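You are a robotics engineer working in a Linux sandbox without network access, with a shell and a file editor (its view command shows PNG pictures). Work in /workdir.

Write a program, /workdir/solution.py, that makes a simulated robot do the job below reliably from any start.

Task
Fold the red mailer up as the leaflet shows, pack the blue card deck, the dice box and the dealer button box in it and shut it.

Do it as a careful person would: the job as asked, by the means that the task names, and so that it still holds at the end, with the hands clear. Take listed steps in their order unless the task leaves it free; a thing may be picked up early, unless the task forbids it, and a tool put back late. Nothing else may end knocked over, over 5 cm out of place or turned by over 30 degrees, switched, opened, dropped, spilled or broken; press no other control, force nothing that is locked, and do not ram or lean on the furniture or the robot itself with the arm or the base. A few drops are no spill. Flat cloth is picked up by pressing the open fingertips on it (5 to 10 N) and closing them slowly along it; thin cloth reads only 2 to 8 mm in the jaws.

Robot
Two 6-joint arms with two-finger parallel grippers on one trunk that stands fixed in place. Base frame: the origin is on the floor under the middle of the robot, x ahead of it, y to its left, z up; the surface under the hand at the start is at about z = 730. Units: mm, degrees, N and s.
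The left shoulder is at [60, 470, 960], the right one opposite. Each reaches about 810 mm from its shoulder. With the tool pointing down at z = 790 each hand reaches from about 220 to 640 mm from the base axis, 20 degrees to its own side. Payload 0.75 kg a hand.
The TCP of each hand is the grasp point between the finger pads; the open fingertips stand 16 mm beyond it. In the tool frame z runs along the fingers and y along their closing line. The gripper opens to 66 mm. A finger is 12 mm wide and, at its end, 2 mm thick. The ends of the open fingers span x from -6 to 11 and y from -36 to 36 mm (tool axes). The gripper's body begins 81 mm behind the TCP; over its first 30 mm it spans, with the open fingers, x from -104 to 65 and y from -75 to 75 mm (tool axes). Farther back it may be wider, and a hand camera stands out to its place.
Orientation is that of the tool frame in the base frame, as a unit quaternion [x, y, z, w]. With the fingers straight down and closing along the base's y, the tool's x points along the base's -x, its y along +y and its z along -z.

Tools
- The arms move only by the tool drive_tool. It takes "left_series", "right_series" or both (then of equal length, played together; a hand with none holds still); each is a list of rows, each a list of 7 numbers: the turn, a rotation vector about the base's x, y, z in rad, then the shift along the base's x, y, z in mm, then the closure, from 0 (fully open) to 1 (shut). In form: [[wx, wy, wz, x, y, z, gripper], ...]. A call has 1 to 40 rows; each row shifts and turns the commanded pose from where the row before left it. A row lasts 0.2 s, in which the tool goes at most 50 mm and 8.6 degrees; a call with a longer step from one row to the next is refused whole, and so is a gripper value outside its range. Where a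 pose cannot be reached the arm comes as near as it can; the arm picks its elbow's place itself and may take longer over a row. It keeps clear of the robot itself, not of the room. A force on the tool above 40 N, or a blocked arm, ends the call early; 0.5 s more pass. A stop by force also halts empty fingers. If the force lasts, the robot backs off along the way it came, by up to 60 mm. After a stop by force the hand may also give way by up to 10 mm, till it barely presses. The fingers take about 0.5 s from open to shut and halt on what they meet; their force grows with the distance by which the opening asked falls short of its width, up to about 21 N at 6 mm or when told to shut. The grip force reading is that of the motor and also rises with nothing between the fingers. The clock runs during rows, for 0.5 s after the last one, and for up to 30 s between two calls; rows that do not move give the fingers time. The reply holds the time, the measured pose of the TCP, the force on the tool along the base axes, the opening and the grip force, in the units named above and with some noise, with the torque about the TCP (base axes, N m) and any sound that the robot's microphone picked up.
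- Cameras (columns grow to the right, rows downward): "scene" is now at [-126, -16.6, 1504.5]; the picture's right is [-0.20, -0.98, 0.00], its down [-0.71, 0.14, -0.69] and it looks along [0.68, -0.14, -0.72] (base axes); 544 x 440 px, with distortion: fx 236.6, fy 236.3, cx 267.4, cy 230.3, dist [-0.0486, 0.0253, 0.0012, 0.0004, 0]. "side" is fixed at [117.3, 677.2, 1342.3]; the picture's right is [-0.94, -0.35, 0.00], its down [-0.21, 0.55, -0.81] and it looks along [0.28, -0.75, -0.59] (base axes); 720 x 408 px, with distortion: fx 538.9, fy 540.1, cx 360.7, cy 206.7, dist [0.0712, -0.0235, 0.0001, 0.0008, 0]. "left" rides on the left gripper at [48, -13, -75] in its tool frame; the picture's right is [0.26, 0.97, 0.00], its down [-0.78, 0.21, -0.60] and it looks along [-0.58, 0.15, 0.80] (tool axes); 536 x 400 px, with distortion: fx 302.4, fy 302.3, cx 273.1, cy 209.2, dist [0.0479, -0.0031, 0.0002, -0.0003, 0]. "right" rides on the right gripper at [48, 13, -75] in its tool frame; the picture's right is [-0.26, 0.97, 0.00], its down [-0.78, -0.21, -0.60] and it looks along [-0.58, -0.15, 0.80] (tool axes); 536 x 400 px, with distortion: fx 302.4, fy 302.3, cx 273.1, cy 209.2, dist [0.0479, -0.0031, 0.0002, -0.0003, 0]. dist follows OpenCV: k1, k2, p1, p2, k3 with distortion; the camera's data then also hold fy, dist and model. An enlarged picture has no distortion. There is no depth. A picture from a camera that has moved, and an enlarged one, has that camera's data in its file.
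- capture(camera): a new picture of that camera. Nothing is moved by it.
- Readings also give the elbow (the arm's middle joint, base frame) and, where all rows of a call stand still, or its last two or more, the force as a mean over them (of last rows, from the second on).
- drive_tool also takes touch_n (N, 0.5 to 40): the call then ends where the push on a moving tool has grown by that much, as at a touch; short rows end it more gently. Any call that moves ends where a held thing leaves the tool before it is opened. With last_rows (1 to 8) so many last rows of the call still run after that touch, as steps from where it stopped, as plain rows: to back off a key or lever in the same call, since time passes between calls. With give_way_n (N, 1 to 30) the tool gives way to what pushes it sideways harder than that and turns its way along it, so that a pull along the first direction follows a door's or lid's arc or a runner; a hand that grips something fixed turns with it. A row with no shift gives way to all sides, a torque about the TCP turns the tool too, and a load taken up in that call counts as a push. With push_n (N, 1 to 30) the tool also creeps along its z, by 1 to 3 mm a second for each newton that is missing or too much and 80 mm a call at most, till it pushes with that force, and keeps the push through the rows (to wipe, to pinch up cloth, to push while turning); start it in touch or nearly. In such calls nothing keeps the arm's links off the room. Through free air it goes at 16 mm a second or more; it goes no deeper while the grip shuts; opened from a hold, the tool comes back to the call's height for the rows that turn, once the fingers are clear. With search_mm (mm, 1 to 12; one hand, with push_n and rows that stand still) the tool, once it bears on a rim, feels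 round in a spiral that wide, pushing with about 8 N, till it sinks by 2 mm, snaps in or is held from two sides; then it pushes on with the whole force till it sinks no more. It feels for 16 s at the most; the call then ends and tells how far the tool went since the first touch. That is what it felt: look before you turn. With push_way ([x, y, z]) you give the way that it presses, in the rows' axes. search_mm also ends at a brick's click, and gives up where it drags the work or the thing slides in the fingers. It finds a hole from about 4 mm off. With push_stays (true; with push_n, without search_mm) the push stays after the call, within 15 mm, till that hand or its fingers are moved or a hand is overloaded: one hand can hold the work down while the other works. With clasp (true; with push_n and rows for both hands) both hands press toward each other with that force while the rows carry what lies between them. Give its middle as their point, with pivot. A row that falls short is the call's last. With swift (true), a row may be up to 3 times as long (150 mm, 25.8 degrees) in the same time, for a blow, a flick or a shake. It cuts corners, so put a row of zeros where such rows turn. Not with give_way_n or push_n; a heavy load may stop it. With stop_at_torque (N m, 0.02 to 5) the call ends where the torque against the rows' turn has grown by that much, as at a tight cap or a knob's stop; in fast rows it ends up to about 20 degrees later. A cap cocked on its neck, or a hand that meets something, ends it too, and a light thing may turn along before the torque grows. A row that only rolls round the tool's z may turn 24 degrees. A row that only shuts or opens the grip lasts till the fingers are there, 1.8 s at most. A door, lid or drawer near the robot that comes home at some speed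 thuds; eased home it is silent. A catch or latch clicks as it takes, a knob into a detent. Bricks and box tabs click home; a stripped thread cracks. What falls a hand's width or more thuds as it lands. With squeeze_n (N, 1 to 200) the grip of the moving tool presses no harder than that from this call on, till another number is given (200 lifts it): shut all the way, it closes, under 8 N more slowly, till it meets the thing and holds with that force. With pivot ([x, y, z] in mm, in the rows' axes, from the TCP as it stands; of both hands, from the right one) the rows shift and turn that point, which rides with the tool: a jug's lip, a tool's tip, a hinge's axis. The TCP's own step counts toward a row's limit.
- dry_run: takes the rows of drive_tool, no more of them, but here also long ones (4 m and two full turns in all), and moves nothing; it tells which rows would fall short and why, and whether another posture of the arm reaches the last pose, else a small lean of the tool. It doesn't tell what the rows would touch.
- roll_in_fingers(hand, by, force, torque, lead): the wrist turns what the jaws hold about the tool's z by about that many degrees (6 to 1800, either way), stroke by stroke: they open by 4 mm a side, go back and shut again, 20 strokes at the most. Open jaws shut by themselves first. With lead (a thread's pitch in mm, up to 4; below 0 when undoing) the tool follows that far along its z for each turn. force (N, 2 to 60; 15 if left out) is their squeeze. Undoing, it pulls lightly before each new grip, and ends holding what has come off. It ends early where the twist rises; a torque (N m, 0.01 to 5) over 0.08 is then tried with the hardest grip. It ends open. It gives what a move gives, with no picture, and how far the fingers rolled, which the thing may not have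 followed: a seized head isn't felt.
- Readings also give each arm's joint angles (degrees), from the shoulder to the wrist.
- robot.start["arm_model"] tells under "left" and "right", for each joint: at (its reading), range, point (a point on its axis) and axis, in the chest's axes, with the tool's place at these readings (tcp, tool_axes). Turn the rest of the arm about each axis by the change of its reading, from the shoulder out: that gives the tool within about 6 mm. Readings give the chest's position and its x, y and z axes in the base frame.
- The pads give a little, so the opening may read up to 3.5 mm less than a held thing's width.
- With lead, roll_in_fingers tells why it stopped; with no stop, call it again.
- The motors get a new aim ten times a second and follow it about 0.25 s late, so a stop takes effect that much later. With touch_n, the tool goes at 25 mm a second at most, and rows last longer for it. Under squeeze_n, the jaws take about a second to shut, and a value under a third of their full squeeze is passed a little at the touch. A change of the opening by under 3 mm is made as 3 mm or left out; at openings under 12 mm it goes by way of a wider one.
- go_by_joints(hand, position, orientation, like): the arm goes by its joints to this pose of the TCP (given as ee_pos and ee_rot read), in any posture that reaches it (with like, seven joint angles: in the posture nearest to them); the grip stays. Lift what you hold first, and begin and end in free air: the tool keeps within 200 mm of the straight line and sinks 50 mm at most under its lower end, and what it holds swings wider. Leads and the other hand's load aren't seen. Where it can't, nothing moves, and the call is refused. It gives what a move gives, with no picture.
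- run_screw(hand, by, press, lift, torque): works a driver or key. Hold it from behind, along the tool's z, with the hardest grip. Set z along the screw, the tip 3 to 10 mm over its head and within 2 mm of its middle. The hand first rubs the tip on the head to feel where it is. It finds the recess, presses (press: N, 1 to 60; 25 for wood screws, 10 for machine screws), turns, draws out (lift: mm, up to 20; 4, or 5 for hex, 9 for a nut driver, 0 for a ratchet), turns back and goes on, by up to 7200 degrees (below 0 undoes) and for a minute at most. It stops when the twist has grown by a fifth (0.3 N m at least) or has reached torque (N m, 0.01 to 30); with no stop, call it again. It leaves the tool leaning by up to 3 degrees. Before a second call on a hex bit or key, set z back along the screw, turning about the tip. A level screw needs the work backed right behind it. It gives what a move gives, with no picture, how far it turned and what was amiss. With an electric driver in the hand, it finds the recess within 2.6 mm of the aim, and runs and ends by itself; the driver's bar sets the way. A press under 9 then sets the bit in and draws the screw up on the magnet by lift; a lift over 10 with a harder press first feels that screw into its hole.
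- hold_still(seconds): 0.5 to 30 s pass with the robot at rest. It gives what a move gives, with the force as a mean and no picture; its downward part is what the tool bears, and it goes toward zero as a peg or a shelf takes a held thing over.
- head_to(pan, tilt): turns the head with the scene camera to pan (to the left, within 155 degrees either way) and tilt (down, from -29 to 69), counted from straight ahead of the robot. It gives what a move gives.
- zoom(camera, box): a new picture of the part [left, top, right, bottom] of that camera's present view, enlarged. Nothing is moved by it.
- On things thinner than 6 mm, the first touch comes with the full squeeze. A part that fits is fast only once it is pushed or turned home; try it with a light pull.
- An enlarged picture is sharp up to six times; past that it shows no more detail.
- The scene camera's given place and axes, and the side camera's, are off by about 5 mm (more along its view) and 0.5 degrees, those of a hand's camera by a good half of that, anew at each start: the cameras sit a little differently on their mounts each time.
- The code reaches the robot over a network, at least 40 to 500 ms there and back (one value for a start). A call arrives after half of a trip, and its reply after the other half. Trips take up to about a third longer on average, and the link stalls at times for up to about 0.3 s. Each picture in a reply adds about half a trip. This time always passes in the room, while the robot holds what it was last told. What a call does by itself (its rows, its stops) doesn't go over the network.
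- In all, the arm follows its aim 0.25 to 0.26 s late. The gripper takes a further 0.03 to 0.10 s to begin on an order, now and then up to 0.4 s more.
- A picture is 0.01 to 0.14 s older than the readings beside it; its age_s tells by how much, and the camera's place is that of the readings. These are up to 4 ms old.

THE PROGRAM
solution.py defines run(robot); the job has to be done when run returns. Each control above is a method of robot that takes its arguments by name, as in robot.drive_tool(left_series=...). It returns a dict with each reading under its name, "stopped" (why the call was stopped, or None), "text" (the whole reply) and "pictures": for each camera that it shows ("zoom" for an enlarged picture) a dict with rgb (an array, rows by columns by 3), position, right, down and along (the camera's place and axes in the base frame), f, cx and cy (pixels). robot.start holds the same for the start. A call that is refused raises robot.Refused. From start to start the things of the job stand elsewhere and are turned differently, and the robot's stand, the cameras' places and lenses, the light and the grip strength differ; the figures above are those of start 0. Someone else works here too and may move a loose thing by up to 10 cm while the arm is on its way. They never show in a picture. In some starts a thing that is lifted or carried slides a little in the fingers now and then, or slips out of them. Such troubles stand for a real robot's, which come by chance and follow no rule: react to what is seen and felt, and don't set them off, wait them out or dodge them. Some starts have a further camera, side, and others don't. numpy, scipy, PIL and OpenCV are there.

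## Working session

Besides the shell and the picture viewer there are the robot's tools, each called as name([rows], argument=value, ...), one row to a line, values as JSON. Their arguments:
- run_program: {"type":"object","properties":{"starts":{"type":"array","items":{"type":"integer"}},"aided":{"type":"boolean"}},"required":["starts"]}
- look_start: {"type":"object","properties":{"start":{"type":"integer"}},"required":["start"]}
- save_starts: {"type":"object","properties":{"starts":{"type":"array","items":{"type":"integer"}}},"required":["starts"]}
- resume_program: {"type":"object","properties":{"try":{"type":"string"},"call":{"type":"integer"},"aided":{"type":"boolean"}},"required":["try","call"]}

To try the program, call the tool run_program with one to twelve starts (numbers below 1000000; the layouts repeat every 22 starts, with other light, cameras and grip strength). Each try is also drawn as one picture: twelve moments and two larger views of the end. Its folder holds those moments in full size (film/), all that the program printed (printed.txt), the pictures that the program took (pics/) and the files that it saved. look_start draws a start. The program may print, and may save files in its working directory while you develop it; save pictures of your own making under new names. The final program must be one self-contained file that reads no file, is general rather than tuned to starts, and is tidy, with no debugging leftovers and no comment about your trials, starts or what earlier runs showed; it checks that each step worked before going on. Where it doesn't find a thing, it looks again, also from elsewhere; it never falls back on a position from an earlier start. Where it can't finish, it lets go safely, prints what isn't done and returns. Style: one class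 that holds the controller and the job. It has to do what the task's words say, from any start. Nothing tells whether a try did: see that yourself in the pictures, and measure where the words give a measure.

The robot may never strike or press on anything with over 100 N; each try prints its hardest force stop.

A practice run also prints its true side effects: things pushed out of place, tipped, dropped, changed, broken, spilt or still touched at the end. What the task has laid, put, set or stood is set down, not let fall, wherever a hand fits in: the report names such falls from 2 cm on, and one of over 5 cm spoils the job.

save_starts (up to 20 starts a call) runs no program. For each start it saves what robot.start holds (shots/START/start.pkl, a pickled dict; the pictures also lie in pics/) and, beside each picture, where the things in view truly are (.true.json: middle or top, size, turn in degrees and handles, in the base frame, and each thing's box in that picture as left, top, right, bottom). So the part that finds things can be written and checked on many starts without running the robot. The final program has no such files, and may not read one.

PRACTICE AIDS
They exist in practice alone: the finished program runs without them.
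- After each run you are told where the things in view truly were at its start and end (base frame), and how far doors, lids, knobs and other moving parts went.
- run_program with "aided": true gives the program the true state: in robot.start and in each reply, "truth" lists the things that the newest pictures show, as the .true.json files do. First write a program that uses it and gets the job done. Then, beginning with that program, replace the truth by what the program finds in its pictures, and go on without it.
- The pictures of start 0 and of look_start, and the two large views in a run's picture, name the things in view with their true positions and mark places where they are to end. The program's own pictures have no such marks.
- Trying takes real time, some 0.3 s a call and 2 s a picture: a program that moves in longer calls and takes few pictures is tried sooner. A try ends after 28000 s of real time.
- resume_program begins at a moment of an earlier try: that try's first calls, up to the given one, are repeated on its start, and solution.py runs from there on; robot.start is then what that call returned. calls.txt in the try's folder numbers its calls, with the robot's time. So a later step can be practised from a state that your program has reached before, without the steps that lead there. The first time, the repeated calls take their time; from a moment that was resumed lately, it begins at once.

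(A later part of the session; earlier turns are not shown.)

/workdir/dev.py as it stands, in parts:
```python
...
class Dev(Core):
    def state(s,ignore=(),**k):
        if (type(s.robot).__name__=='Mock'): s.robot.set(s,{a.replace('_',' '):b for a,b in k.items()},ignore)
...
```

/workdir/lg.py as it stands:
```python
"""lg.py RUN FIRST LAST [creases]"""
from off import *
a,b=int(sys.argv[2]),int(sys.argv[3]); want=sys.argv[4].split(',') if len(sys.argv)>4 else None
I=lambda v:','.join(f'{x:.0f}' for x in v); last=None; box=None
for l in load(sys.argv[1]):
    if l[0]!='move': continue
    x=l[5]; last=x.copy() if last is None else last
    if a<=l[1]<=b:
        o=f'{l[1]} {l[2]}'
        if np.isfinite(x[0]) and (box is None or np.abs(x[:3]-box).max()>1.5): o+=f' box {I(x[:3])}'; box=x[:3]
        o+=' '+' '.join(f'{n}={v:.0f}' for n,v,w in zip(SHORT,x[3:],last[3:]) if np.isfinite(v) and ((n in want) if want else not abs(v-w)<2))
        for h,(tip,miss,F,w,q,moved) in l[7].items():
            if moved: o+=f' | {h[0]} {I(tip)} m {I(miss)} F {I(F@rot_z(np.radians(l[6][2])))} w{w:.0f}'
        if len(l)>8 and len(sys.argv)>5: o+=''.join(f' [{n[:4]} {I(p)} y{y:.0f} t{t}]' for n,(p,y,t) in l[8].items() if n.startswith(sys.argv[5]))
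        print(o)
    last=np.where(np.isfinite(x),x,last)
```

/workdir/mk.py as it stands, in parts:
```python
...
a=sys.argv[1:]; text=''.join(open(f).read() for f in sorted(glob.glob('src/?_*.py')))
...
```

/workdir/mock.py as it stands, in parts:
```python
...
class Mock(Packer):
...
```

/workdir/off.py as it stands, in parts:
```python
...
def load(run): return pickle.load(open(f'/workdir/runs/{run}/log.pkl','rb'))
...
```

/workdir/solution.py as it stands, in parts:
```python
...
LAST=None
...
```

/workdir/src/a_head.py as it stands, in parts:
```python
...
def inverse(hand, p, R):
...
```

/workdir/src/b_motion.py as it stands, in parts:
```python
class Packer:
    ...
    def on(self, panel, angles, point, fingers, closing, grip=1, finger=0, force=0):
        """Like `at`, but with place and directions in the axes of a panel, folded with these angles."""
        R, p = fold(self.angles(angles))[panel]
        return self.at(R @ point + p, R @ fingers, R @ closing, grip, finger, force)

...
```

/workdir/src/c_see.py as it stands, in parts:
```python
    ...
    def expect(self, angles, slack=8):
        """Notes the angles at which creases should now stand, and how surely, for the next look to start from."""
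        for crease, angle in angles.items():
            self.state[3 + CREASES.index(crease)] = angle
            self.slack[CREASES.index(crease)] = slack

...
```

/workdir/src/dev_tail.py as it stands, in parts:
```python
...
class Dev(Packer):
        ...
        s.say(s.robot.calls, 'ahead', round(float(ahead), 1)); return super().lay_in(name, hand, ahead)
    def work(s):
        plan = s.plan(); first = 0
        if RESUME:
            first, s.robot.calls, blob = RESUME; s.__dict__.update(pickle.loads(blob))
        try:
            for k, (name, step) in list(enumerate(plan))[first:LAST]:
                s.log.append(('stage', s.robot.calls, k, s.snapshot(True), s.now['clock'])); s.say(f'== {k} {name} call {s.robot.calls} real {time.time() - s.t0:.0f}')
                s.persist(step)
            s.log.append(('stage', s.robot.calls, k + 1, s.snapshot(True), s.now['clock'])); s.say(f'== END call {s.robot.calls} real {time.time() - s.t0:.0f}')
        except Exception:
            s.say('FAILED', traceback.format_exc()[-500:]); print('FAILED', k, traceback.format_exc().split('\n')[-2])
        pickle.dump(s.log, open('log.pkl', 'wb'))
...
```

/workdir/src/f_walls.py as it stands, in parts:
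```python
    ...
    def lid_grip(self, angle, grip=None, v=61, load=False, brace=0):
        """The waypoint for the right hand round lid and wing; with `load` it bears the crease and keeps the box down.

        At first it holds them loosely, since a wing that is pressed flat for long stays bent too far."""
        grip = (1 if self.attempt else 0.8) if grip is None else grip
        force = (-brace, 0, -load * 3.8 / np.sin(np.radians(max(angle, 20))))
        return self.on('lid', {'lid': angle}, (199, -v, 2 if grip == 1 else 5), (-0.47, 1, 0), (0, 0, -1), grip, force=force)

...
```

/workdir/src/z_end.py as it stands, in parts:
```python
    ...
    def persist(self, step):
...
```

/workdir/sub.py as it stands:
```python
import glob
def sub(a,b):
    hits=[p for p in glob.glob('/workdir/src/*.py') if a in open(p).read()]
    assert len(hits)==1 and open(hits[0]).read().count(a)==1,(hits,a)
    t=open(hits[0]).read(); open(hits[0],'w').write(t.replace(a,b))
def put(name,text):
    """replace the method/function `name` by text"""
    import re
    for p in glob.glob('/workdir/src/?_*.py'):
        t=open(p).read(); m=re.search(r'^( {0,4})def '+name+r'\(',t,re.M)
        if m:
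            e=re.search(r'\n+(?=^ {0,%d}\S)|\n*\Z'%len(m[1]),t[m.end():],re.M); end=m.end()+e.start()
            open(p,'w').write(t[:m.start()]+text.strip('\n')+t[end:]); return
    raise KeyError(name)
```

resume_program(try="064_start24", call=416, aided=true)

```text
start 24: the program ran to its end; ended at 1168 s after 42 calls; force stops 0; side effects: none; picture: runs/066_start24/film.png
truly, at the start (base frame, mm): red mailer middle [296.0, -7.0, 731.0], turned -60.0 degrees; blue card deck middle [459.0, 239.0, 739.0], turned 41.0 degrees; red mailer inside top [299.0, -5.0, 733.0], turned -60.0 degrees; dice box middle [395.0, -288.0, 739.0], turned 5.0 degrees; dealer button box middle [574.0, -313.0, 738.0], turned 63.0 degrees; red mailer right inner wall middle [397.0, -187.0, 731.0], turned to 0.0 degrees (shut 90.0, open 0.0); red mailer right wall top middle [379.0, -155.0, 731.0], turned to 0.0 degrees (shut 90.0, open 0.0); red mailer right outer wall middle [361.0, -122.0, 731.0], turned to -0.0 degrees (shut 90.0, open 0.0); red mailer right front ear middle [276.0, -158.0, 731.0], turned to -0.0 degrees (shut 90.0, open 0.0); red mailer right back ear middle [435.0, -67.0, 731.0], turned to 0.0 degrees (shut 90.0, open 0.0); red mailer left outer wall middle [230.0, 108.0, 731.0], turned to -0.0 degrees (shut 90.0, open 0.0); red mailer back wall middle [377.0, 39.0, 731.0], turned to -0.0 degrees (shut 90.0, open 0.0); red mailer left back ear middle [315.0, 144.0, 731.0], turned to 0.0 degrees (shut 90.0, open 0.0); red mailer left wall top middle [212.0, 141.0, 731.0], turned to 0.0 degrees (shut 90.0, open 0.0); red mailer front wall middle [215.0, -53.0, 731.0], turned to 0.0 degrees (shut 90.0, open 0.0); red mailer left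 front ear middle [156.0, 54.0, 731.0], turned to -0.0 degrees (shut 90.0, open 0.0)
truly, at the end (base frame, mm): red mailer middle [377.0, 2.0, 731.0], turned -89.0 degrees; blue card deck middle [380.0, 29.0, 742.0], turned 92.0 degrees; dice box middle [381.0, -36.0, 742.0], turned 2.0 degrees; dealer button box middle [382.0, 31.0, 759.0], turned 92.0 degrees; red mailer right wall top middle [379.0, -93.0, 799.0], turned to 92.1 degrees (shut 90.0, open 0.0); red mailer left wall top middle [374.0, 97.0, 799.0], turned to 92.8 degrees (shut 90.0, open 0.0); red mailer right front ear middle [346.0, -94.0, 765.0], turned to 89.5 degrees (shut 90.0, open 0.0); red mailer right outer wall middle [379.0, -97.0, 766.0], turned to 89.6 degrees (shut 90.0, open 0.0); red mailer left front ear middle [341.0, 96.0, 765.0], turned to 89.5 degrees (shut 90.0, open 0.0); red mailer left outer wall middle [374.0, 100.0, 766.0], turned to 89.6 degrees (shut 90.0, open 0.0); red mailer right inner wall middle [379.0, -90.0, 766.0], turned to 87.3 degrees (shut 90.0, open 0.0); red mailer right lid wing middle [380.0, -81.0, 772.0], turned to 99.0 degrees (shut 90.0, open 0.0); red mailer left inner wall middle [374.0, 93.0, 766.0], turned to 86.5 degrees (shut 90.0, open 0.0); red mailer left lid wing middle [376.0, 88.0, 772.0], turned to 92.7 degrees (shut 90.0, open 0.0); red mailer lid middle [377.0, 2.0, 797.0], turned to 91.2 degrees (shut 90.0, open 0.0); blue charger middle [35.0, -672.0, 747.0], turned -108.0 degrees
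truly, parts that move: red mailer right inner wall turns from 90 (shut) to 0 (open) degrees: 0 at the start, 0 to 87.3 on the way, 87.3 at the end; red mailer right wall top turns from 90 (shut) to 0 (open) degrees: 0 at the start, 0 to 92.5 on the way, 92.1 at the end; red mailer right outer wall turns from 90 (shut) to 0 (open) degrees: -0 at the start, -0 to 89.6 on the way, 89.6 at the end; red mailer right front ear turns from 90 (shut) to 0 (open) degrees: -0 at the start, -0 to 89.5 on the way, 89.5 at the end; red mailer right back ear turns from 90 (shut) to 0 (open) degrees: 0 at the start, 0 to 0 on the way, 0 at the end; red mailer left outer wall turns from 90 (shut) to 0 (open) degrees: -0 at the start, -0 to 89.6 on the way, 89.6 at the end; red mailer back wall turns from 90 (shut) to 0 (open) degrees: -0 at the start, -0 to 91.1 on the way, 91.1 at the end; red mailer left back ear turns from 90 (shut) to 0 (open) degrees: 0 at the start, 0 to 0 on the way, 0 at the end
```

```bash
cd /workdir; cut -c1-200 runs/066_start24/say.txt; python lg.py 066_start24 430 470 LID,TK,RW
```

```text
== 15 shutting the lid call 416 real 0
 419 t1043 look look_at_lid [0.89] [375.1   0.6   2.5] err [ 2.1 -1.4 -0.5] F=89 B=89 LID=-4 TK=58 LFE=90 LBE=90 LW=93 LO=90 LT=87(-6) LI=93 RFE=90 RBE=90 RW=93 RO=90 RT=87(-5) RI=93(+6)
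 422 t1056 look hover [0.84] [374.7   0.5   2.6] err [ 1.7 -1.5 -0.4] F=89 B=89 LID=-5 TK=58 LFE=90 LBE=90 LW=93 LO=90 LT=87(-6) LI=93(+7) RFE=90 RBE=90 RW=95(+3) RO=90 RT=87(-5) RI=93
 448 t1131 look look_at_lid [0.85] [379.    0.    1.1] err [ 2.  -2.   0.1] F=89 B=89 LID=94 TK=85(-3) LFE=90 LBE=90 LW=93 LO=90 LT=87(-6) LI=93 RFE=90 RBE=90 RW=97 RO=90 RT=87(-5) RI=93(+6)
 457 t1159 look look_at_lid [0.85] [379.1  -0.    1.1] err [ 2.1 -2.   0.1] F=89 B=89 LID=94(+3) TK=85(-3) LFE=90 LBE=90 LW=93 LO=90 LT=87(-6) LI=93 RFE=90 RBE=90 RW=97 RO=90 RT=87(-5) RI=93(+6)
== END call 458 real 68
430 lower_lid box 374,5,2 LID=48 TK=57 RW=163 | r 3,-59,112 m -1,2,-3 F 3,3,7 w12
432 tuck_in LID=49 TK=57 RW=163 | l -70,-59,158 m 4,-0,-1 F -3,10,1 w0
433 tuck_in LID=49 TK=57 RW=163 | l -76,-62,158 m -2,-3,-1 F 3,-12,-3 w0
434 tuck_in LID=49 TK=57 RW=163 | l -75,-58,158 m -1,1,-1 F 1,-9,-4 w0
435 tuck_in box 377,4,3 LID=52 TK=116 RW=165 | l -40,-62,107 m -4,-3,4 F -9,11,2 w0 | r 4,-62,107 m 0,-1,-8 F 1,-1,3 w12
436 tuck_in LID=65 TK=122 RW=163 | l -43,-58,80 m 1,1,3 F -2,0,4 w0 | r -3,-63,93 m 4,-2,-3 F 6,2,4 w12
437 tuck_in LID=66 TK=105 RW=163 | l -74,-58,151 m -0,1,1 F -0,0,-5 w0 | r -3,-63,92 m 4,-2,-3 F 3,2,4 w12
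439 press_lid box 378,2,2 LID=66 TK=105 RW=163 | l -7,3,137 m 3,3,4 F -8,12,0 w0
440 press_lid LID=66 TK=105 RW=163 | l -20,0,112 m 1,0,2 F 2,-2,4 w0
441 release LID=64 TK=105 RW=99 | r -7,-169,96 m 3,-1,0 F 4,3,-8 w19
442 retire LID=64 TK=105 RW=99 | r -90,-396,184 m 2,1,-0 F 7,-1,2 w19
443 press_lid LID=91 TK=88 RW=99 | l -31,4,66 m -1,3,-8 F 5,-7,11 w0
444 release LID=91 TK=88 RW=99 | l -30,2,134 m -1,2,1 F -1,1,-5 w0
445 retire RW=99 | l -66,403,186 m 3,1,2 F 8,-3,0 w0
446 look_at_lid LID=91 TK=88 RW=99 | r 58,-250,203 m 3,-0,-2 F 3,-1,1 w66
449 retire LID=91 RW=99 | r -83,-398,185 m 3,-0,1 F 7,2,0 w66
450 press_lid LID=91 TK=88 RW=99 | l -28,2,107 m -1,2,4 F -8,12,0 w0
451 press_lid LID=91 TK=88 RW=99 | l -31,3,76 m -2,3,-2 F -4,9,2 w0
452 press_lid LID=91 TK=88 RW=99 | l -32,6,65 m -2,5,-8 F -1,3,9 w0
453 release LID=91 TK=88 RW=99 | l -29,2,134 m -0,2,0 F -0,1,-5 w0
454 retire RW=99 | l -70,403,188 m 2,1,4 F 6,-2,0 w0
455 look_at_lid LID=91 TK=88 RW=99 | r 58,-251,203 m 3,-1,-2 F 3,-0,2 w66
458 retire LID=91 RW=99 | r -84,-398,186 m 3,1,2 F 8,1,1 w66
```

```bash
cd /workdir && cat mk.py; sed -n '1,3p;440,452p' runs/065_start24/calls.txt | cut -c1-160; wc -l runs/065_start24/calls.txt
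```

```text
"""mk.py final | mk.py dev [LAST] | mk.py RUN STAGE [LAST]"""
import sys,pickle,glob
a=sys.argv[1:]; text=''.join(open(f).read() for f in sorted(glob.glob('src/?_*.py')))
if a[0]!='final':
    res=None
    if a[0]!='dev':
        l=[l for l in pickle.load(open(f'runs/{a[0]}/log.pkl','rb')) if l[0]=='stage' and l[2]==int(a[1])][0]; res=(l[2],l[1],l[3]); print('call',l[1],'clock',l[4]); a=a[1:]
    text+=f'\nRESUME={res!r}\nLAST={int(a[1]) if len(a)>1 else None}\n'+open('src/dev_tail.py').read()
open('solution.py','w').write(text)
1 1.2 s head_to
2 4.4 s drive_tool
3 4.8 s capture
440 1110.4 s drive_tool
441 1114.0 s drive_tool
442 1118.1 s drive_tool
443 1120.5 s drive_tool
444 1123.9 s drive_tool
445 1128.9 s drive_tool
446 1129.2 s zoom
447 1129.7 s capture
448 1136.5 s drive_tool
449 1140.9 s drive_tool
450 1143.5 s drive_tool
451 1145.1 s drive_tool
452 1149.1 s drive_tool
581 runs/065_start24/calls.txt
```

```bash
cd /workdir && cp -r src old/src_066 && python - <<'E'
s=open('mk.py').read()
s=s.replace('''    if a[0]!='dev':
''','''    if len(a)>1 and a[1][0]=='@':
        L=pickle.load(open(f'runs/{a[0]}/log.pkl','rb')); c=int(a[1][1:])
        st=[l for l in L if l[0]=='stage' and l[1]<=c][-1]; v=[l for l in L if l[0]=='view' and l[1]==c+1][0]
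        d=pickle.loads(st[3]); d.update(pickle.loads(v[4])); d['first_attempt']=1; res=(st[2],c,pickle.dumps(d)); print('call',c,'stage',st[2]); a=a[1:]
    elif a[0]!='dev':
''').replace('mk.py RUN STAGE [LAST]','mk.py RUN STAGE [LAST] | mk.py RUN @CALL [LAST] (CALL+1 must be a picture)')
open('mk.py','w').write(s)
s=open('src/dev_tail.py').read()
s=s.replace('''    def work(s):''','''    def persist(s, step):
        k, s.first_attempt = getattr(s, 'first_attempt', 0), 0
        def later():
            s.attempt += k; return step()
        return super().persist(later)
    def work(s):''')
open('src/dev_tail.py','w').write(s)
E
python mk.py 065_start24 @445
```

```text
call 445 stage 15
```

resume_program(try="065_start24", call=445, aided=true)

```text
start 24: the program ran to its end; ended at 1240 s after 41 calls; force stops 0; side effects: none; picture: runs/067_start24/film.png
truly, at the start (base frame, mm): red mailer middle [296.0, -7.0, 731.0], turned -60.0 degrees; blue card deck middle [459.0, 239.0, 739.0], turned 41.0 degrees; red mailer inside top [299.0, -5.0, 733.0], turned -60.0 degrees; dice box middle [395.0, -288.0, 739.0], turned 5.0 degrees; dealer button box middle [574.0, -313.0, 738.0], turned 63.0 degrees; red mailer right inner wall middle [397.0, -187.0, 731.0], turned to 0.0 degrees (shut 90.0, open 0.0); red mailer right wall top middle [379.0, -155.0, 731.0], turned to 0.0 degrees (shut 90.0, open 0.0); red mailer right outer wall middle [361.0, -122.0, 731.0], turned to -0.0 degrees (shut 90.0, open 0.0); red mailer right front ear middle [276.0, -158.0, 731.0], turned to -0.0 degrees (shut 90.0, open 0.0); red mailer right back ear middle [435.0, -67.0, 731.0], turned to 0.0 degrees (shut 90.0, open 0.0); red mailer left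 outer wall middle [230.0, 108.0, 731.0], turned to -0.0 degrees (shut 90.0, open 0.0); red mailer back wall middle [377.0, 39.0, 731.0], turned to -0.0 degrees (shut 90.0, open 0.0); red mailer left back ear middle [315.0, 144.0, 731.0], turned to 0.0 degrees (shut 90.0, open 0.0); red mailer left wall top middle [212.0, 141.0, 731.0], turned to 0.0 degrees (shut 90.0, open 0.0); red mailer front wall middle [215.0, -53.0, 731.0], turned to 0.0 degrees (shut 90.0, open 0.0); red mailer left front ear middle [156.0, 54.0, 731.0], turned to -0.0 degrees (shut 90.0, open 0.0)
truly, at the end (base frame, mm): red mailer middle [401.0, -32.0, 731.0], turned -104.0 degrees; blue card deck middle [414.0, -8.0, 742.0], turned 79.0 degrees; dice box middle [399.0, -80.0, 742.0], turned -11.0 degrees; dealer button box middle [416.0, -5.0, 759.0], turned 78.0 degrees; red mailer right wall top middle [379.0, -125.0, 799.0], turned to 91.8 degrees (shut 90.0, open 0.0); red mailer right outer wall middle [378.0, -128.0, 766.0], turned to 89.6 degrees (shut 90.0, open 0.0); red mailer right front ear middle [347.0, -117.0, 764.0], turned to 89.5 degrees (shut 90.0, open 0.0); red mailer right inner wall middle [380.0, -121.0, 766.0], turned to 87.6 degrees (shut 90.0, open 0.0); red mailer right lid wing middle [383.0, -111.0, 773.0], turned to 103.2 degrees (shut 90.0, open 0.0); red mailer left front ear middle [392.0, 68.0, 764.0], turned to 89.5 degrees (shut 90.0, open 0.0); red mailer left wall top middle [424.0, 60.0, 799.0], turned to 92.5 degrees (shut 90.0, open 0.0); red mailer lid middle [402.0, -32.0, 797.0], turned to 91.3 degrees (shut 90.0, open 0.0); red mailer left outer wall middle [425.0, 63.0, 766.0], turned to 89.6 degrees (shut 90.0, open 0.0); red mailer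 left inner wall middle [423.0, 57.0, 766.0], turned to 86.9 degrees (shut 90.0, open 0.0); red mailer left lid wing middle [423.0, 51.0, 772.0], turned to 92.4 degrees (shut 90.0, open 0.0); red mailer front wall middle [344.0, -18.0, 765.0], turned to 89.3 degrees (shut 90.0, open 0.0)
truly, parts that move: red mailer right inner wall turns from 90 (shut) to 0 (open) degrees: 0 at the start, 0 to 87.6 on the way, 87.6 at the end; red mailer right wall top turns from 90 (shut) to 0 (open) degrees: 0 at the start, 0 to 92.5 on the way, 91.8 at the end; red mailer right outer wall turns from 90 (shut) to 0 (open) degrees: -0 at the start, -0 to 89.6 on the way, 89.6 at the end; red mailer right front ear turns from 90 (shut) to 0 (open) degrees: -0 at the start, -0 to 89.5 on the way, 89.5 at the end; red mailer right back ear turns from 90 (shut) to 0 (open) degrees: 0 at the start, 0 to 0 on the way, 0 at the end; red mailer left outer wall turns from 90 (shut) to 0 (open) degrees: -0 at the start, -0 to 89.9 on the way, 89.6 at the end; red mailer back wall turns from 90 (shut) to 0 (open) degrees: -0 at the start, -0 to 91.1 on the way, 91 at the end; red mailer left back ear turns from 90 (shut) to 0 (open) degrees: 0 at the start, 0 to 0 on the way, 0 at the end
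```

```bash
cd /workdir; cut -c1-200 runs/067_start24/say.txt | head -30; python lg.py 067_start24 445 500 LID,TK,RW | head -50
```

```text
== 15 shutting the lid call 445 real 0
 448 t1130 look look_at_lid [0.72] [407.2  -8.3 -14.9] err [ 2.2 -2.3 -0.9] F=89 B=89 LID=55(+3) TK=39(-6) LFE=90 LBE=90 LW=93 LO=90 LT=87(-6) LI=93 RFE=90 RBE=90 RW=88(-11) RO=90 RT=87(-5) RI=93(+6)
  !! 464 tuck_in 1576 ['right hand out of reach, approached as far as the arm can: row 6 (row 6: joint 4 at its end (1 is at the shoulder); short by 4.0 mm and 2.0 degrees)']
  !! 465 tuck_in 1579 ['right hand out of reach, approached as far as the arm can: row 1 (row 1: joint 4 at its end (1 is at the shoulder); short by 8.0 mm and 3.0 degrees)']
  !! 469 release 622 ['right hand out of reach, approached as far as the arm can: row 1 (row 1: joint 4 at its end (1 is at the shoulder); short by 8.0 mm and 3.0 degrees)']
 476 t1203 look look_at_lid [0.83] [403.6 -34.7 -14.1] err [ 2.6 -2.7 -0.1] F=89 B=89 LID=94 TK=85(-3) LFE=90 LBE=90 LW=93 LO=90 LT=87(-5) LI=93 RFE=90 RBE=90 RW=98(-5) RO=90 RT=87(-5) RI=93(+5)
 485 t1232 look look_at_lid [0.84] [403.3 -34.6 -14.1] err [ 2.3 -2.6 -0.1] F=89 B=89 LID=93 TK=85(-3) LFE=90 LBE=90 LW=93 LO=90 LT=87(-5) LI=93 RFE=90 RBE=90 RW=98(-5) RO=90 RT=87(-5) RI=93(+5)
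== END call 486 real 57
446 look_at_lid box 405,-6,-14 LID=52 TK=45 RW=99 | r 57,-251,204 m 2,-1,-1 F 2,-0,4 w66
449 retire LID=52 TK=45 RW=99 | r -1,-406,184 m 2,0,-0 F 7,3,0 w66
450 back_left_wall LID=52 TK=45 RW=99 | l 5,112,53 m 0,-0,1 F -10,3,3 w66
451 back_left_wall box 404,-8,-14 LID=52 TK=45 RW=99 | l 6,105,51 m 1,2,-1 F -11,4,3 w66
452 lower_lid LID=51 RW=99 | r 1,-129,105 m 2,1,-3 F -3,-5,4 w43
453 lower_lid LID=51 RW=99 | r 1,-130,110 m 2,0,2 F 3,2,-7 w43
454 lower_lid LID=49 TK=45 RW=135 | r 0,-64,106 m 1,-3,-2 F -3,-7,6 w43
455 lower_lid LID=54 TK=45 RW=172 | r 2,-63,109 m 1,-2,-2 F -2,-2,-6 w6
456 release LID=54 TK=45 RW=172 | l 7,136,88 m 2,1,-2 F 10,-3,-4 w66
457 retire LID=53 TK=45 RW=172 | l -207,367,182 m 2,0,-2 F 7,-1,1 w66
458 lower_lid LID=48 TK=45 RW=172 | r 5,-64,114 m -2,-3,-3 F -1,-2,-3 w5
460 tuck_in LID=47 TK=45 RW=172 | l -66,-57,174 m 1,2,-2 F -7,8,0 w0
461 tuck_in LID=47 TK=45 RW=172 | l -69,-60,174 m -1,-1,-2 F -2,4,-2 w0
462 tuck_in LID=47 TK=45 RW=172 | l -68,-59,175 m -1,-0,-0 F 1,-2,-5 w0
463 tuck_in box 405,-12,-15 LID=48 TK=121 RW=172 | l -36,-60,105 m -0,-1,2 F -9,7,4 w0 | r 6,-65,114 m -0,-4,-3 F 4,4,-0 w5
464 tuck_in box 408,-13,-15 LID=58 TK=124 RW=172 | l -37,-58,94 m 0,0,0 F -2,-0,4 w0 | r 1,-65,104 m 0,0,0 F 5,2,6 w5
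465 tuck_in LID=61 TK=109 RW=172 | l -48,-56,85 m 0,0,0 F 4,-8,-3 w0 | r -1,-65,102 m 0,0,0 F 4,-1,8 w5
467 press_lid box 412,-15,-17 LID=61 TK=104 RW=172 | l -5,7,137 m 4,7,4 F -14,10,-0 w0
468 press_lid LID=62 TK=104 RW=172 | l -14,6,117 m 6,6,7 F 14,-9,2 w0
469 release box 409,-13,-19 LID=63 TK=104 RW=154 | r -11,-59,95 m 0,0,0 F 1,0,6 w17
470 retire box 402,-33,-13 LID=65 TK=104 RW=103 | r -12,-396,176 m -9,1,-8 F 7,1,0 w20
471 press_lid LID=91 TK=88 RW=103 | l -32,7,65 m -2,6,-9 F 3,-2,10 w0
472 release LID=91 TK=88 RW=103 | l -27,3,134 m 1,3,0 F -0,1,-4 w0
473 retire LID=91 RW=103 | l -214,376,186 m 3,6,2 F 8,-1,0 w0
474 look_at_lid LID=91 TK=88 RW=103 | r 50,-252,197 m -5,-2,-8 F 6,1,-5 w66
477 retire LID=91 RW=103 | r -18,-381,177 m -7,-1,-7 F 6,2,1 w66
478 press_lid LID=91 TK=88 RW=103 | l -26,6,108 m 2,6,4 F -13,12,-0 w0
479 press_lid LID=91 TK=88 RW=103 | l -28,5,80 m 2,5,2 F 2,-1,3 w0
480 press_lid LID=91 TK=88 RW=103 | l -31,8,65 m -1,7,-8 F 8,-7,13 w0
481 release LID=91 TK=88 RW=103 | l -27,5,134 m 1,5,1 F 1,-0,-5 w0
482 retire LID=91 RW=103 | l -204,403,188 m 3,6,4 F 7,-0,0 w0
483 look_at_lid LID=91 TK=88 RW=103 | r 50,-251,198 m -5,-1,-8 F 5,0,-4 w66
486 retire LID=91 RW=103 | r -16,-380,176 m -5,-1,-8 F 7,3,1 w66
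```

```bash
cd /workdir && grep -n "def is_at" -A5 src/d_job.py; grep -n "SQUARE" src/a_head.py; python - <<'E'
import sys; sys.argv=['x']
from mock import *
job=Mock(2)
for pose in [(358,0,0),(372,0,-8),(372,0,8),(405,-8,-15),(345,-12,-8),(372,12,-8)]:
  job.state[:3]=pose; job.expect({'back':90})
  print(pose)
  for k in (0.47,0.35,0.6):
    o=f'  k{k}'
    for lid,v in ((-5,130),(-5,61),(25,61),(48,61),(66,61),(66,170)):
        p,R,_,_=job.on('lid',{'lid':lid},(199,-v,5),(-k,1,0),(0,0,-1),0.8)
        o+=' '+str(np.degrees(inverse('right',p,R))[3:].round().astype(int).tolist()).replace(' ','')
    print(o)
E
```

```text
123:    def is_at(self, goal, within=20, turned=8):
124-        off = np.abs(goal - self.state[:3])
125-        return off[:2].max() < within and off[2] < turned
126-
127-    def turn_blank(self):
128-        """Turns the blank so that its front wall faces the right hand and its lid the left."""
454:CROSSWISE, SQUARE = np.array([355.0, -10.0, 89.0]), np.array([358.0, 0.0, 0.0])
(358, 0, 0)
  k0.47 [87,59,51] [91,53,56] [121,46,3] [147,55,-39] [158,69,-64] [140,80,-68]
  k0.35 [93,64,45] [98,58,48] [121,54,1] [140,61,-37] [149,72,-61] [131,81,-66]
  k0.6 [80,55,58] [82,50,65] [120,38,6] [155,49,-42] [168,66,-67] [150,78,-69]
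(372, 0, -8)
  k0.47 [97,54,46] [100,48,51] [135,42,-4] [161,54,-44] [172,69,-66] [157,84,-70]
  k0.35 [103,59,39] [108,53,43] [134,51,-6] [153,61,-41] [162,72,-64] [147,86,-69]
  k0.6 [89,49,55] [90,43,61] [136,34,-2] [170,48,-48] [-178,65,-70] [168,82,-70]
(372, 0, 8)
  k0.47 [77,66,59] [80,61,63] [104,50,13] [128,55,-30] [141,67,-57] [123,74,-59]
  k0.35 [82,70,53] [87,64,57] [106,58,10] [123,62,-28] [132,70,-54] [115,77,-56]
  k0.6 [70,64,65] [72,59,70] [102,43,17] [134,49,-32] [150,64,-61] [131,72,-62]
(405, -8, -15)
  k0.47 [103,50,44] [106,44,49] [144,40,-8] [170,53,-47] [180,67,-68] [168,84,-69]
  k0.35 [110,56,36] [114,50,41] [142,49,-9] [161,59,-43] [170,70,-65] [157,87,-69]
  k0.6 [95,45,53] [95,39,60] [146,31,-7] [179,46,-52] [-170,64,-72] [179,81,-69]
(345, -12, -8)
  k0.47 [99,54,42] [104,48,46] [140,44,-8] [165,58,-46] [175,73,-67] [159,90,-72]
  k0.35 [105,60,35] [111,54,39] [138,53,-9] [156,64,-44] [165,76,-66] [148,91,-73]
  k0.6 [92,49,50] [94,43,56] [141,35,-7] [174,51,-50] [-175,70,-70] [171,88,-71]
(372, 12, -8)
  k0.47 [98,52,47] [100,46,52] [136,41,-4] [163,53,-44] [173,67,-67] [160,83,-69]
  k0.35 [104,58,39] [109,52,44] [135,50,-5] [155,59,-41] [164,70,-64] [149,85,-69]
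  k0.6 [90,48,55] [90,42,63] [137,32,-2] [172,46,-49] [-177,64,-70] [170,80,-69]
```

```bash
cd /workdir && python - <<'E'
from sub import *
sub("(199, -v, 2 if grip == 1 else 5), (-0.47, 1, 0)","(201, -v, 2 if grip == 1 else 5), (-0.36, 1, 0)")
E
python mock.py 2 14 16 2>&1 | cut -c1-200; cat src/e_fold.py src/d_job.py
```

```text
== 14 the wings and the tuck flap [358.   0.   0.] t 779
== 15 shutting the lid [358.   0.   0.] t 890
  tuck_in:1576 r[43,41,128,150,72,-61] l[75,40,89,-64,33,118] hands=15 l:rail-tuck=-0
  tuck_in:1579 r[43,41,128,150,72,-61] l[79,31,90,-54,40,108] l:rail-tuck=5
== end [358.   0.   0.] t 1004

    # ---- Folding the walls

    def hold_floor(self, hand, u, v, fingers, closing, press=24):
        """Pins the floor to the table with the shut fingertips."""
        def over(height, force=0):
            return self.at((u, v, height), fingers, closing, force=force)

        if not self.hover({hand: [over(115)]}):
            raise InterruptedError
        self.goto({hand: [over(15)]})
        self.exits[hand] = [over(4), over(115)]
        self.move({hand: [over(4), over(3, press)]}, speed=5)

    def gap(self, panel, edge):
        """The room between the table and a panel's edge."""
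        return self.spot(panel, (*edge, -CARD / 2))[2]

    def lift_edge(self, hand, panel, edge, bends, push):
        """Raises a flat flap by friction, with the pad of the outer finger pressed on its cut edge, till it is creased."""
        edge = np.array([*edge, 0.0])
        out = np.sign(edge) * (np.abs(edge) == np.abs(edge).max())
        fingers, closing = -UP - out * np.tan(np.radians(7)), np.abs(out) * [1, -1, 0]

        def pad(place, force=0, T=np.eye(3)):
            return self.at(place, T @ fingers, T @ closing, 0, out @ closing, force)

        flat = self.spot(panel, edge) * [1, 1, 0] + UP / 2
        self.goto({hand: [pad(flat + 7 * out + 90 * UP), pad(flat + 7 * out + 35 * UP)]}, 5, spin=8)
        self.goto({hand: [pad(flat + 7 * out + 8 * UP)]}, 1.2)
        self.move({hand: [pad(flat + 6 * out), pad(flat + 6 * out, 8), pad(flat, 8), pad(flat - out, -push * out - 8 * UP)]},
                  speed=2.5, rest=1)
        path = []
        for part in np.linspace(0, 1, 9)[1:]:
            R, p = fold(self.angles({crease: angle * part for crease, angle in bends.items()}))[panel]
            T = turn(turn_of(R) * (0.9 if panel == 'tuck' else 0.6))
            path.append(pad(R @ (edge - out - UP) + p, -push * R @ out, T))
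        self.move({hand: path}, speed=2.5, rest=1)
        loose = R @ (edge + 4 * out) + p
        clear = flat + 9 * out + loose[2] * UP
        self.move({hand: [pad(loose, 0, T), pad(clear, 0, T), pad(clear + 8 * out + 25 * UP)]}, speed=7)
        self.expect({crease: max(0, 0.45 * angle - 5) for crease, angle in bends.items()})

    def crease_flap(self, hand, panel, edge, bends):
        """Lifts a flap's edge till a finger fits under it, pushing harder each time that the pad slips."""
        for push in (15, 17, 19, 21):
            if self.gap(panel, edge) < (11 if panel == 'tuck' else 7):
                self.lift_edge(hand, panel, edge, bends, push)
                self.retire(hand)
                self.look({panel: (0, 30)})
        if self.gap(panel, edge) < 7:
            raise InterruptedError

    def end_finger(self, hand, place, tilt, grip=0, force=0):
        """The waypoint for the lower finger at the front wall (the right hand) or at the back wall (the left)."""
        return self.at(place, lean(tilt, 90 + 90 * SIDE[hand]), (1, 0, 0), grip, SIDE[hand], force)

    def sweep(self, hand, strokes, speed):
        """Pushes a panel over, stroke by stroke, making up for what the arm lags, while the other hand braces.

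        A stroke lists (panel, angles, point on its underside, tilt, closure, force)."""
        lead, holder = 0.0, OTHER[hand]
        for stroke in strokes:
            path = []
            for panel, angles, point, tilt, grip, force in stroke:
                R, p = fold(self.angles(angles))[panel]
                place, normal = R @ (*point, -CARD / 2) + p, R[:, 2]
                path.append(self.end_finger(hand, place + lead * normal, tilt, grip, force * normal))
            brace = -0.7 * path[-1][3] * [1, 1, 0] - 24 * UP
            self.move({hand: path, holder: [(*self.aim[holder], None, brace)]}, speed=speed, rest=1)
            lead = np.clip(lead + 0.7 * (place - self.tip(hand, SIDE[hand])) @ normal, -15, 25)

    def fold_front(self):
        """Folds the front wall far over, so that it springs back to upright."""
        self.look({'front': (0, 110), 'left front ear': (-50, 10), 'right front ear': (-50, 10)})
        if self.angle('front') > 83:
            return True
        if self.angle('front') < 4 and not self.is_at(CROSSWISE, 25, 11):
            self.turn_blank()
            return False
        self.hold_floor('left', 4, -28, lean(38, 175), (0, 1, 0), 20)
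        self.crease_flap('right', 'front', (-126.4, 30), {'front': 36})

        def key(angle, force=4.8):
            tilt = np.interp(angle, [35, 55, 95, 150], [52, 50, 40, 28])
            return 'front', {'front': angle}, (-114, 42), tilt, np.interp(angle, [55, 95], [0, 0.5]), force

        def place(angle, out=0, up=0):
            _, angles, point, tilt, grip, _ = key(angle)
            return self.end_finger('right', self.spot('front', (*point, -CARD / 2), angles) + [-out, 0, up], tilt, grip)

        start = self.angle('front')
        under = max(start / 2, start - 25)
        self.move({'right': [place(under, 35, 70), place(under, 32, 30)]})
        self.goto({'right': [place(under, 27, 1)]}, 2)
        self.move({'right': [place(under)]}, speed=5)
        self.sweep('right', [[key(angle)] for angle in (20, 35, 55, 75, 95, 115, 135, 150, 160, 164) if angle > start], 6)
        self.move({'right': [place(130), place(105), place(70), place(70, 35, 70)],
                   'left': [(*self.aim['left'], None, 24)]}, speed=10)
        self.release(*SIDE)
        self.expect({'front': 86, 'left front ear': -32, 'right front ear': -32})
        return False

    def raise_lid(self):
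        """Scoops up the tuck flap and carries lid and back wall up with it."""
        self.crease_flap('left', 'tuck', (303, 0), {'lid': 3, 'tuck': 40})
        low = self.gap('tuck', (303, 0)) / 2

        def key(angle):
            return 'tuck', {'back': angle, 'lid': min(angle, 11), 'tuck': 18}, (275, 0), min(60, 54 + angle / 2), 0, 1.3

        start = self.angle('back')
        edge = self.spot('tuck', (303, 0, 0))[0]
        self.move({'left': [self.end_finger('left', (edge + 20, 0, low + up), 50) for up in (80, 30)]})
        self.goto({'left': [self.end_finger('left', (edge + 14, 0, low + 1), 52)]}, 2)
        self.move({'left': [self.end_finger('left', (edge - 18, 0, low - 1), 52)]}, speed=6)
        self.sweep('left', [[key(angle) for angle in stroke if angle > start - 5]
                            for stroke in ((2, 6, 12, 25), (40, 55, 70, 85))], 15)
        down = [self.spot('tuck', (275, 0, 0), {'back': back, 'lid': lid, 'tuck': 16})
                for back, lid in ((70, 8), (55, 4), (40, 0), (28, 0))]
        self.move({'left': [self.end_finger('left', place, 60) for place in down + [(320, 0, 110)]]}, speed=20)
        self.expect({'back': 40, 'lid': 0, 'tuck': 12})

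    def push_back_wall(self):
        """Pushes the raised back wall far over with the shut fingertips."""
        def key(angle):
            out = np.interp(angle, [38, 60, 75, 90, 110], [90, 60, 30, 0, -8])
            tilt = np.interp(angle, [38, 60, 75, 90, 110, 128, 150], [80, 78, 72, 62, 52, 45, 38])
            force = 264 / (68 + out) * (1 + (angle > 130))
            return 'lid' if out > 0 else 'back', {'back': angle, 'lid': 0}, (127 + out, 0), tilt, 1, force

        def place(angle, out=0):
            panel, angles, point, tilt, _, _ = key(angle)
            return self.end_finger('left', self.spot(panel, (*point, -CARD / 2), angles) + [out, 0, 0], tilt, 1)

        start = self.angle('back')
        self.move({'left': [place(start, 110), place(start, 32)]})
        strokes = [[key(angle) for angle in stroke if angle > start] for stroke in ((38, 60, 75), (90, 110), (128,), (140,), (150,))]
        self.sweep('left', strokes, 8)
        self.move({'left': [place(130), place(105), place(85), place(75, 75), place(70, 150)],
                   'right': [(*self.aim['right'], None, 24)]}, speed=10)
        self.expect({'back': 72, 'lid': -14, 'tuck': 8, 'left back ear': -10, 'right back ear': -10})

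    def fold_back(self):
        """Folds the back wall, with the lid on it, far over, so that it springs back to nearly upright."""
        self.look({'back': (0, 100), 'lid': (-30, 20), 'front': (55, 100)})
        if self.angle('back') > 60:
            return True
        if not self.is_at(CROSSWISE, 25, 11):
            self.carry_box(CROSSWISE)
            return False
        self.hold_floor('right', -24, 0, -UP, (0, -1, 0))
        self.exits['right'].insert(0, self.at((-24, 0, 3), lean(8, 0), (0, -1, 0), force=20))
        self.move({'right': [self.at((-24, 0, 3), lean(40, 0), (0, -1, 0), force=24)]}, spin=4)
        self.expect({'front': 55, 'left front ear': -7, 'right front ear': -7})
        self.look()
        if self.angle('back') < 25:
            self.raise_lid()
            self.look({'back': (0, 60), 'lid': (-15, 15)})
        if self.angle('back') >= 25:
            self.push_back_wall()
        self.release(*SIDE)
        self.expect({'front': 72, 'left front ear': -16, 'right front ear': -16})
        return False

    def push_ear(self, hand, wall):
        """Sweeps an ear far over into the box with the shut fingertips, low down so that its wall doesn't give."""
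        s, end, ear = SIDE[hand], 1 if wall == 'back' else -1, f'{hand} {wall} ear'
        keys = np.transpose([(0, 46, -90, 0), (50, 42, -88, 0), (90, 24, -85, 25), (120, 17, -40, 55), (160, 25, -25, 75)]
                            if wall == 'back' else [(-25, 20, -90, 0), (10, 42, -90, 0), (35, 42, -90, 0),
                                                    (70, 32, -95, 30), (110, 26, -125, 70), (160, 27, -152, 90)])
        start, upright = self.angle(ear), max(self.angle(wall), 78)

        def finger(angle, place=None):
            tilt, toward, roll = (np.interp(angle, keys[0], column) for column in keys[1:])
            slope = np.interp(angle, [min(start, 29), 30, 90, 160], [self.angle(wall), upright, upright, 70])
            if place is None:
                low = np.interp(angle, [50, 90], [wall == 'front', 0])
                place = self.spot(ear, (end * (81 - 7 * low), s * (138 + 2 * low), 0), {wall: slope, ear: angle})
            return self.at(place, lean(tilt, toward * s), rot_z(s * np.radians(roll))[:, 1])

        corner = self.spot(ear, (end * 109, s * 151, 0))
        p, R, _, _ = finger(start - 6, (corner[0] + end * 28, s * 138, 21 + 3 * end))
        self.goto({hand: [self.at((-10, s * 190, 110), lean(25, -90 * s), (0, 1, 0)), (p - 60 * R[:, 2], R, 1, 0)]}, 8)
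        self.goto({hand: [(p, R, 1, 0)]}, 5)
        self.move({hand: [finger(angle) for angle in np.linspace(start - 6, 162, 10)]}, speed=9, rest=1)
        p, R = self.aim[hand]
        p = p + self.point((-end * 10, 0, 0)) - self.point((0, 0, 0))
        self.move({hand: [(p - 15 * R[:, 2], R, 1, 0), (p + 90 * UP, R, 1, 0)]}, speed=15)
        self.expect({ear: 85})

    def pin_floor(self, hand):
        self.hold_floor(hand, 0, 34 * SIDE[hand], lean(24, -90 * SIDE[hand]), (-SIDE[hand], 0, 0))

    def fold_ears(self):
        self.look({'front': (55, 95), **{f'{hand} {wall} ear': (-45, 110) for hand in SIDE for wall in ('front', 'back')}})
        for hand in SIDE:
            walls = [wall for wall in ('front', 'back') if self.angle(f'{hand} {wall} ear') < 74]
            if walls and not self.is_at(SQUARE):
                self.carry_box(SQUARE)
            elif walls:
                self.pin_floor(OTHER[hand])
                for wall in walls:
                    self.push_ear(hand, wall)
                self.release(hand, OTHER[hand])
            if walls:
                return False
        return True

    # ---- Handling the things

    def grasp_bearing(self, name, place):
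        """Of the ways to take a thing across its width, the one with the least turn that leaves the fingers room."""
        def cost(bearing):
            tips = place[:2] + np.outer((34, -34), rot_z(np.radians(bearing))[:2, 1])
            gaps = [(np.abs((tips - at[:2]) @ rot_z(np.radians(at[2]))[:2, :2]) - np.divide(THINGS[other][:2], 2)).max(1)
                    for other, at in self.things.items() if other != name]
            return abs(bearing) + 20 * max(0, 12 - np.min(gaps))

        return min(wrap(place[2] + np.array([0, symmetry(name)]), 180), key=cost)

    def grasp_pose(self, place, height, grip, short=0, force=0):
        """The waypoint with the fingertips round a thing at `place` (x, y, bearing), `height` over the table.

        The fingers lean along the thing where the arm's reach or the lid call for that."""
        M = rot_z(np.radians(place[2]))
        R = M @ frame(lean(self.slant, 0), (0, 1, 0))
        return np.array([*place[:2], TABLE + height]) - M[:, 0] * short - R[:, 2] * TIP, R, grip, force

    def holds(self, hand, name):
        return -5 < self.width(hand) - THINGS[name][1] < 2

    def grasp(self, name, hand, place, rest, wide):
        """From just over a thing that lies `rest` above the table, grips and lifts it; tells if it is held."""
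        def over(height, grip):
            return self.grasp_pose(place, rest + height, grip)

        self.goto({hand: [over(27, wide)]}, 1.5, speed=8)
        self.move({hand: [over(4, wide)]}, speed=6)
        if self.miss(hand)[2] > 6:
            return False
        self.exits[hand] = [over(4, 1)] + [over(4, wide)] * 3 + [over(45, wide)]
        self.move({hand: [over(4, 1)]}, rest=3)
        self.move({hand: [over(20, 1)]}, speed=8)
        return self.holds(hand, name)

    def pick(self, name, hand):
        """Takes a thing from the table, looking at it on the way down; tells if it is held."""
        wide = max(0, 1 - (THINGS[name][1] + 22) / OPENING)
        place = np.r_[self.things[name][:2], self.grasp_bearing(name, self.things[name])]
        for height, span, tolerance in ((105, 25, 5), (42, 10, 2)):
            self.goto({hand: [self.grasp_pose(place, height, wide, height * np.radians(self.slant + 14))]}, tolerance)
            seen = match_thing(self.capture(hand), name, np.r_[place[:2], TABLE + THINGS[name][2]], span)
            if seen is None:
                return False
            off = np.r_[seen[:2] - place[:2], wrap(seen[2] - place[2], symmetry(name))]
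            if np.abs(off).max() > span:
                return False
            place = place + off
        return self.grasp(name, hand, place, 0, wide)

    def carry(self, name, hand, path, tolerance=6, speed=20):
        """Moves a held thing; if it has slipped out, the attempt ends."""
        self.goto({hand: path}, tolerance, speed=speed)
        if not self.holds(hand, name):
            self.exits[hand] = [(self.aim[hand][0] + 20 * UP, self.aim[hand][1], None, 0)]
            raise InterruptedError

    def set_aside(self, name):
        """Sets a thing down out of the way of the folding."""
        for other in THINGS:
            if other == name or other not in self.things:
                self.find_thing(other)
        x, y, _ = self.things[name]
        if x > 505 and not -310 < y < 360:
            return True
        hand = 'left' if y > 0 else 'right'
        self.slant = np.interp(np.hypot(x - 60, abs(y) - 470), [430, 520], [0, 16])
        if self.pick(name, hand):
            others = [place[:2] for other, place in self.things.items() if other != name]
            slots = [np.array([540, SIDE[hand] * y, 0]) for y in range(400 if hand == 'left' else 345, 580, 20)]
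            slot = max(slots, key=lambda slot: min(100, *(np.linalg.norm(slot[:2] - other) for other in others)))
            p, R = self.aim[hand]
            self.exits[hand] = [self.grasp_pose(slot, *step) for step in ((36, 1), (4, 1), (4, 0), (4, 0), (4, 0), (45, 0))]
            self.carry(name, hand, [(p + 16 * UP, R, 1, 0), self.exits[hand][0]])
            self.move({hand: [self.grasp_pose(slot, 4, 1)]}, speed=6, rest=1)
            del self.exits[hand][:2]
        self.release(hand)
        return False

    # ---- Moving the mailer

    def slide_track(self, goal, count):
        """Poses that lead the blank to the goal and keep its far edge off the leaflet."""
        def extent(heading):
            return (EDGE_AT @ rot_z(np.radians(heading))[0]).max()
        track = np.linspace(self.state[:3], goal, count)
        limit = np.maximum(FAR_LIMIT, self.state[0] + extent(self.state[2]) - 3 * np.arange(count))
        track[:, 0] = np.minimum(track[:, 0], limit - [extent(heading) for heading in track[:, 2]])
        return track

    def press_ways(self, track):
        """For each hand, the way of a spot on the blank that it can follow all along the track; None if there is none."""
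        inland = cv2.erode(AREAS.max(0), np.ones((41, 41), 'u1'))
        spots = np.array([(u, v, 0) for u in range(-100, 300, 20) for v in range(-210, 211, 20)
                          if inland[v + 320, u + 320] and not (abs(u) < 70 and 75 < abs(v) < 108)])
        ways = np.array([spots @ rot_z(np.radians(a)).T + [x, y, TABLE] for x, y, a in track])
        fits = [(ways[..., 0] > 243).all(0) & (np.linalg.norm(ways[..., :2] - [60, 470 * s], axis=2) < 590).all(0)
                for s in SIDE.values()]
        apart = (ways[:, :, None, 1] - ways[:, None, :, 1]).min(0)
        cost = np.linalg.norm((spots[:, None] + spots) / 2 - [60, 0, 0], axis=2) + 2 * np.abs(apart - 200)
        cost[~(fits[0][:, None] & fits[1] & (apart > 145))] = np.inf
        if cost.min() < np.inf:
            return {h: ways[:, k] for h, k in zip(SIDE, np.unravel_index(cost.argmin(), cost.shape))}

    def slide(self, ways):
        """Both hands press on the flat blank with their shut fingertips and lead it along their ways."""
        def press(hand, k, height, force=0, pull=0):
            way, s = ways[hand], SIDE[hand]
            R = frame(lean(np.interp(np.linalg.norm(way[k, :2] - [60, 470 * s]), [420, 590], [8, 18]), -85 * s), (0, 1, 0))
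            ahead = way[min(k + 1, len(way) - 1)] - way[max(k - 1, 0)]
            return way[k] + UP * height - R[:, 2] * TIP, R, 1, pull * ahead / (np.linalg.norm(ahead) + 0.5) - force * UP

        unmoved = self.hover({h: [press(h, 0, 80), press(h, 0, 15)] for h in SIDE})
        if unmoved:
            self.move({h: [press(h, 0, 4), press(h, 0, 3, 18)] for h in SIDE}, speed=5)
            self.move({h: [press(h, k, 3, 18, 6) for k in range(1, len(ways[h]))] for h in SIDE}, speed=50, rest=1)
        self.release(*SIDE)
        return unmoved

    def is_at(self, goal, within=20, turned=8):
        off = np.abs(goal - self.state[:3])
        return off[:2].max() < within and off[2] < turned

    def turn_blank(self):
        """Turns the blank so that its front wall faces the right hand and its lid the left."""
        self.look()
        if self.is_at(CROSSWISE, 14, 7):
            return True
        off = CROSSWISE - self.state[:3]
        off += np.clip(off, -5, 5) * [1, 1, 1.6]
        for farthest, most in ((250, 60), (250, 40), (120, 40), (120, 20), (120, 0), (50, 0)):
            step = np.r_[off[:2] * min(1, farthest / np.linalg.norm(off[:2])), np.clip(off[2], -most, most)]
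            track = self.slide_track(self.state[:3] + step, int((np.linalg.norm(step[:2]) + 2.5 * abs(step[2])) / 8) + 3)
            ways = self.press_ways(track)
            if ways:
                if self.slide(ways):
                    self.state[:3] += (track[-1] - self.state[:3]) * 0.85
                return False
        raise RuntimeError('the blank lies out of reach')

    def carry_box(self, goal):
        """Leads the mailer to the goal by its front wall."""
        def wall(angle, height, grip):
            return self.on('front', {'front': angle}, (-59 - height, -25, 0), (1, 0, 0), (0, 0, -1), grip)

        if self.hover({'right': [wall(85, 105, 0.3)]}):
            angle = max(self.angle('front'), 68)
            self.goto({'right': [wall(angle, 85, 0.3)]})
            self.move({'right': [wall(angle, 42, 0.3)]}, speed=12)
            self.move({'right': [wall(angle, 42, 1)]}, rest=3)
            start, path = self.state[:3].copy(), []
            for t in np.linspace(0, 1, 9)[1:]:
                self.state[:3] = start + (goal - start) * t
                path.append(wall(angle + (90 - angle) * t, 42, 1))
            self.exits['right'] = [wall(88, 42, 0.4)] * 3 + [wall(88, 100, 0.4)]
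            self.move({'right': path}, speed=10, spin=4, rest=1)
            self.expect({'front': 86})
        self.release('right')

    def square_up(self):
        """Turns the mailer back so that its front wall faces the robot."""
        self.look()
        if self.is_at(SQUARE, 12, 5):
            return True
        self.carry_box(SQUARE)
        return False
```

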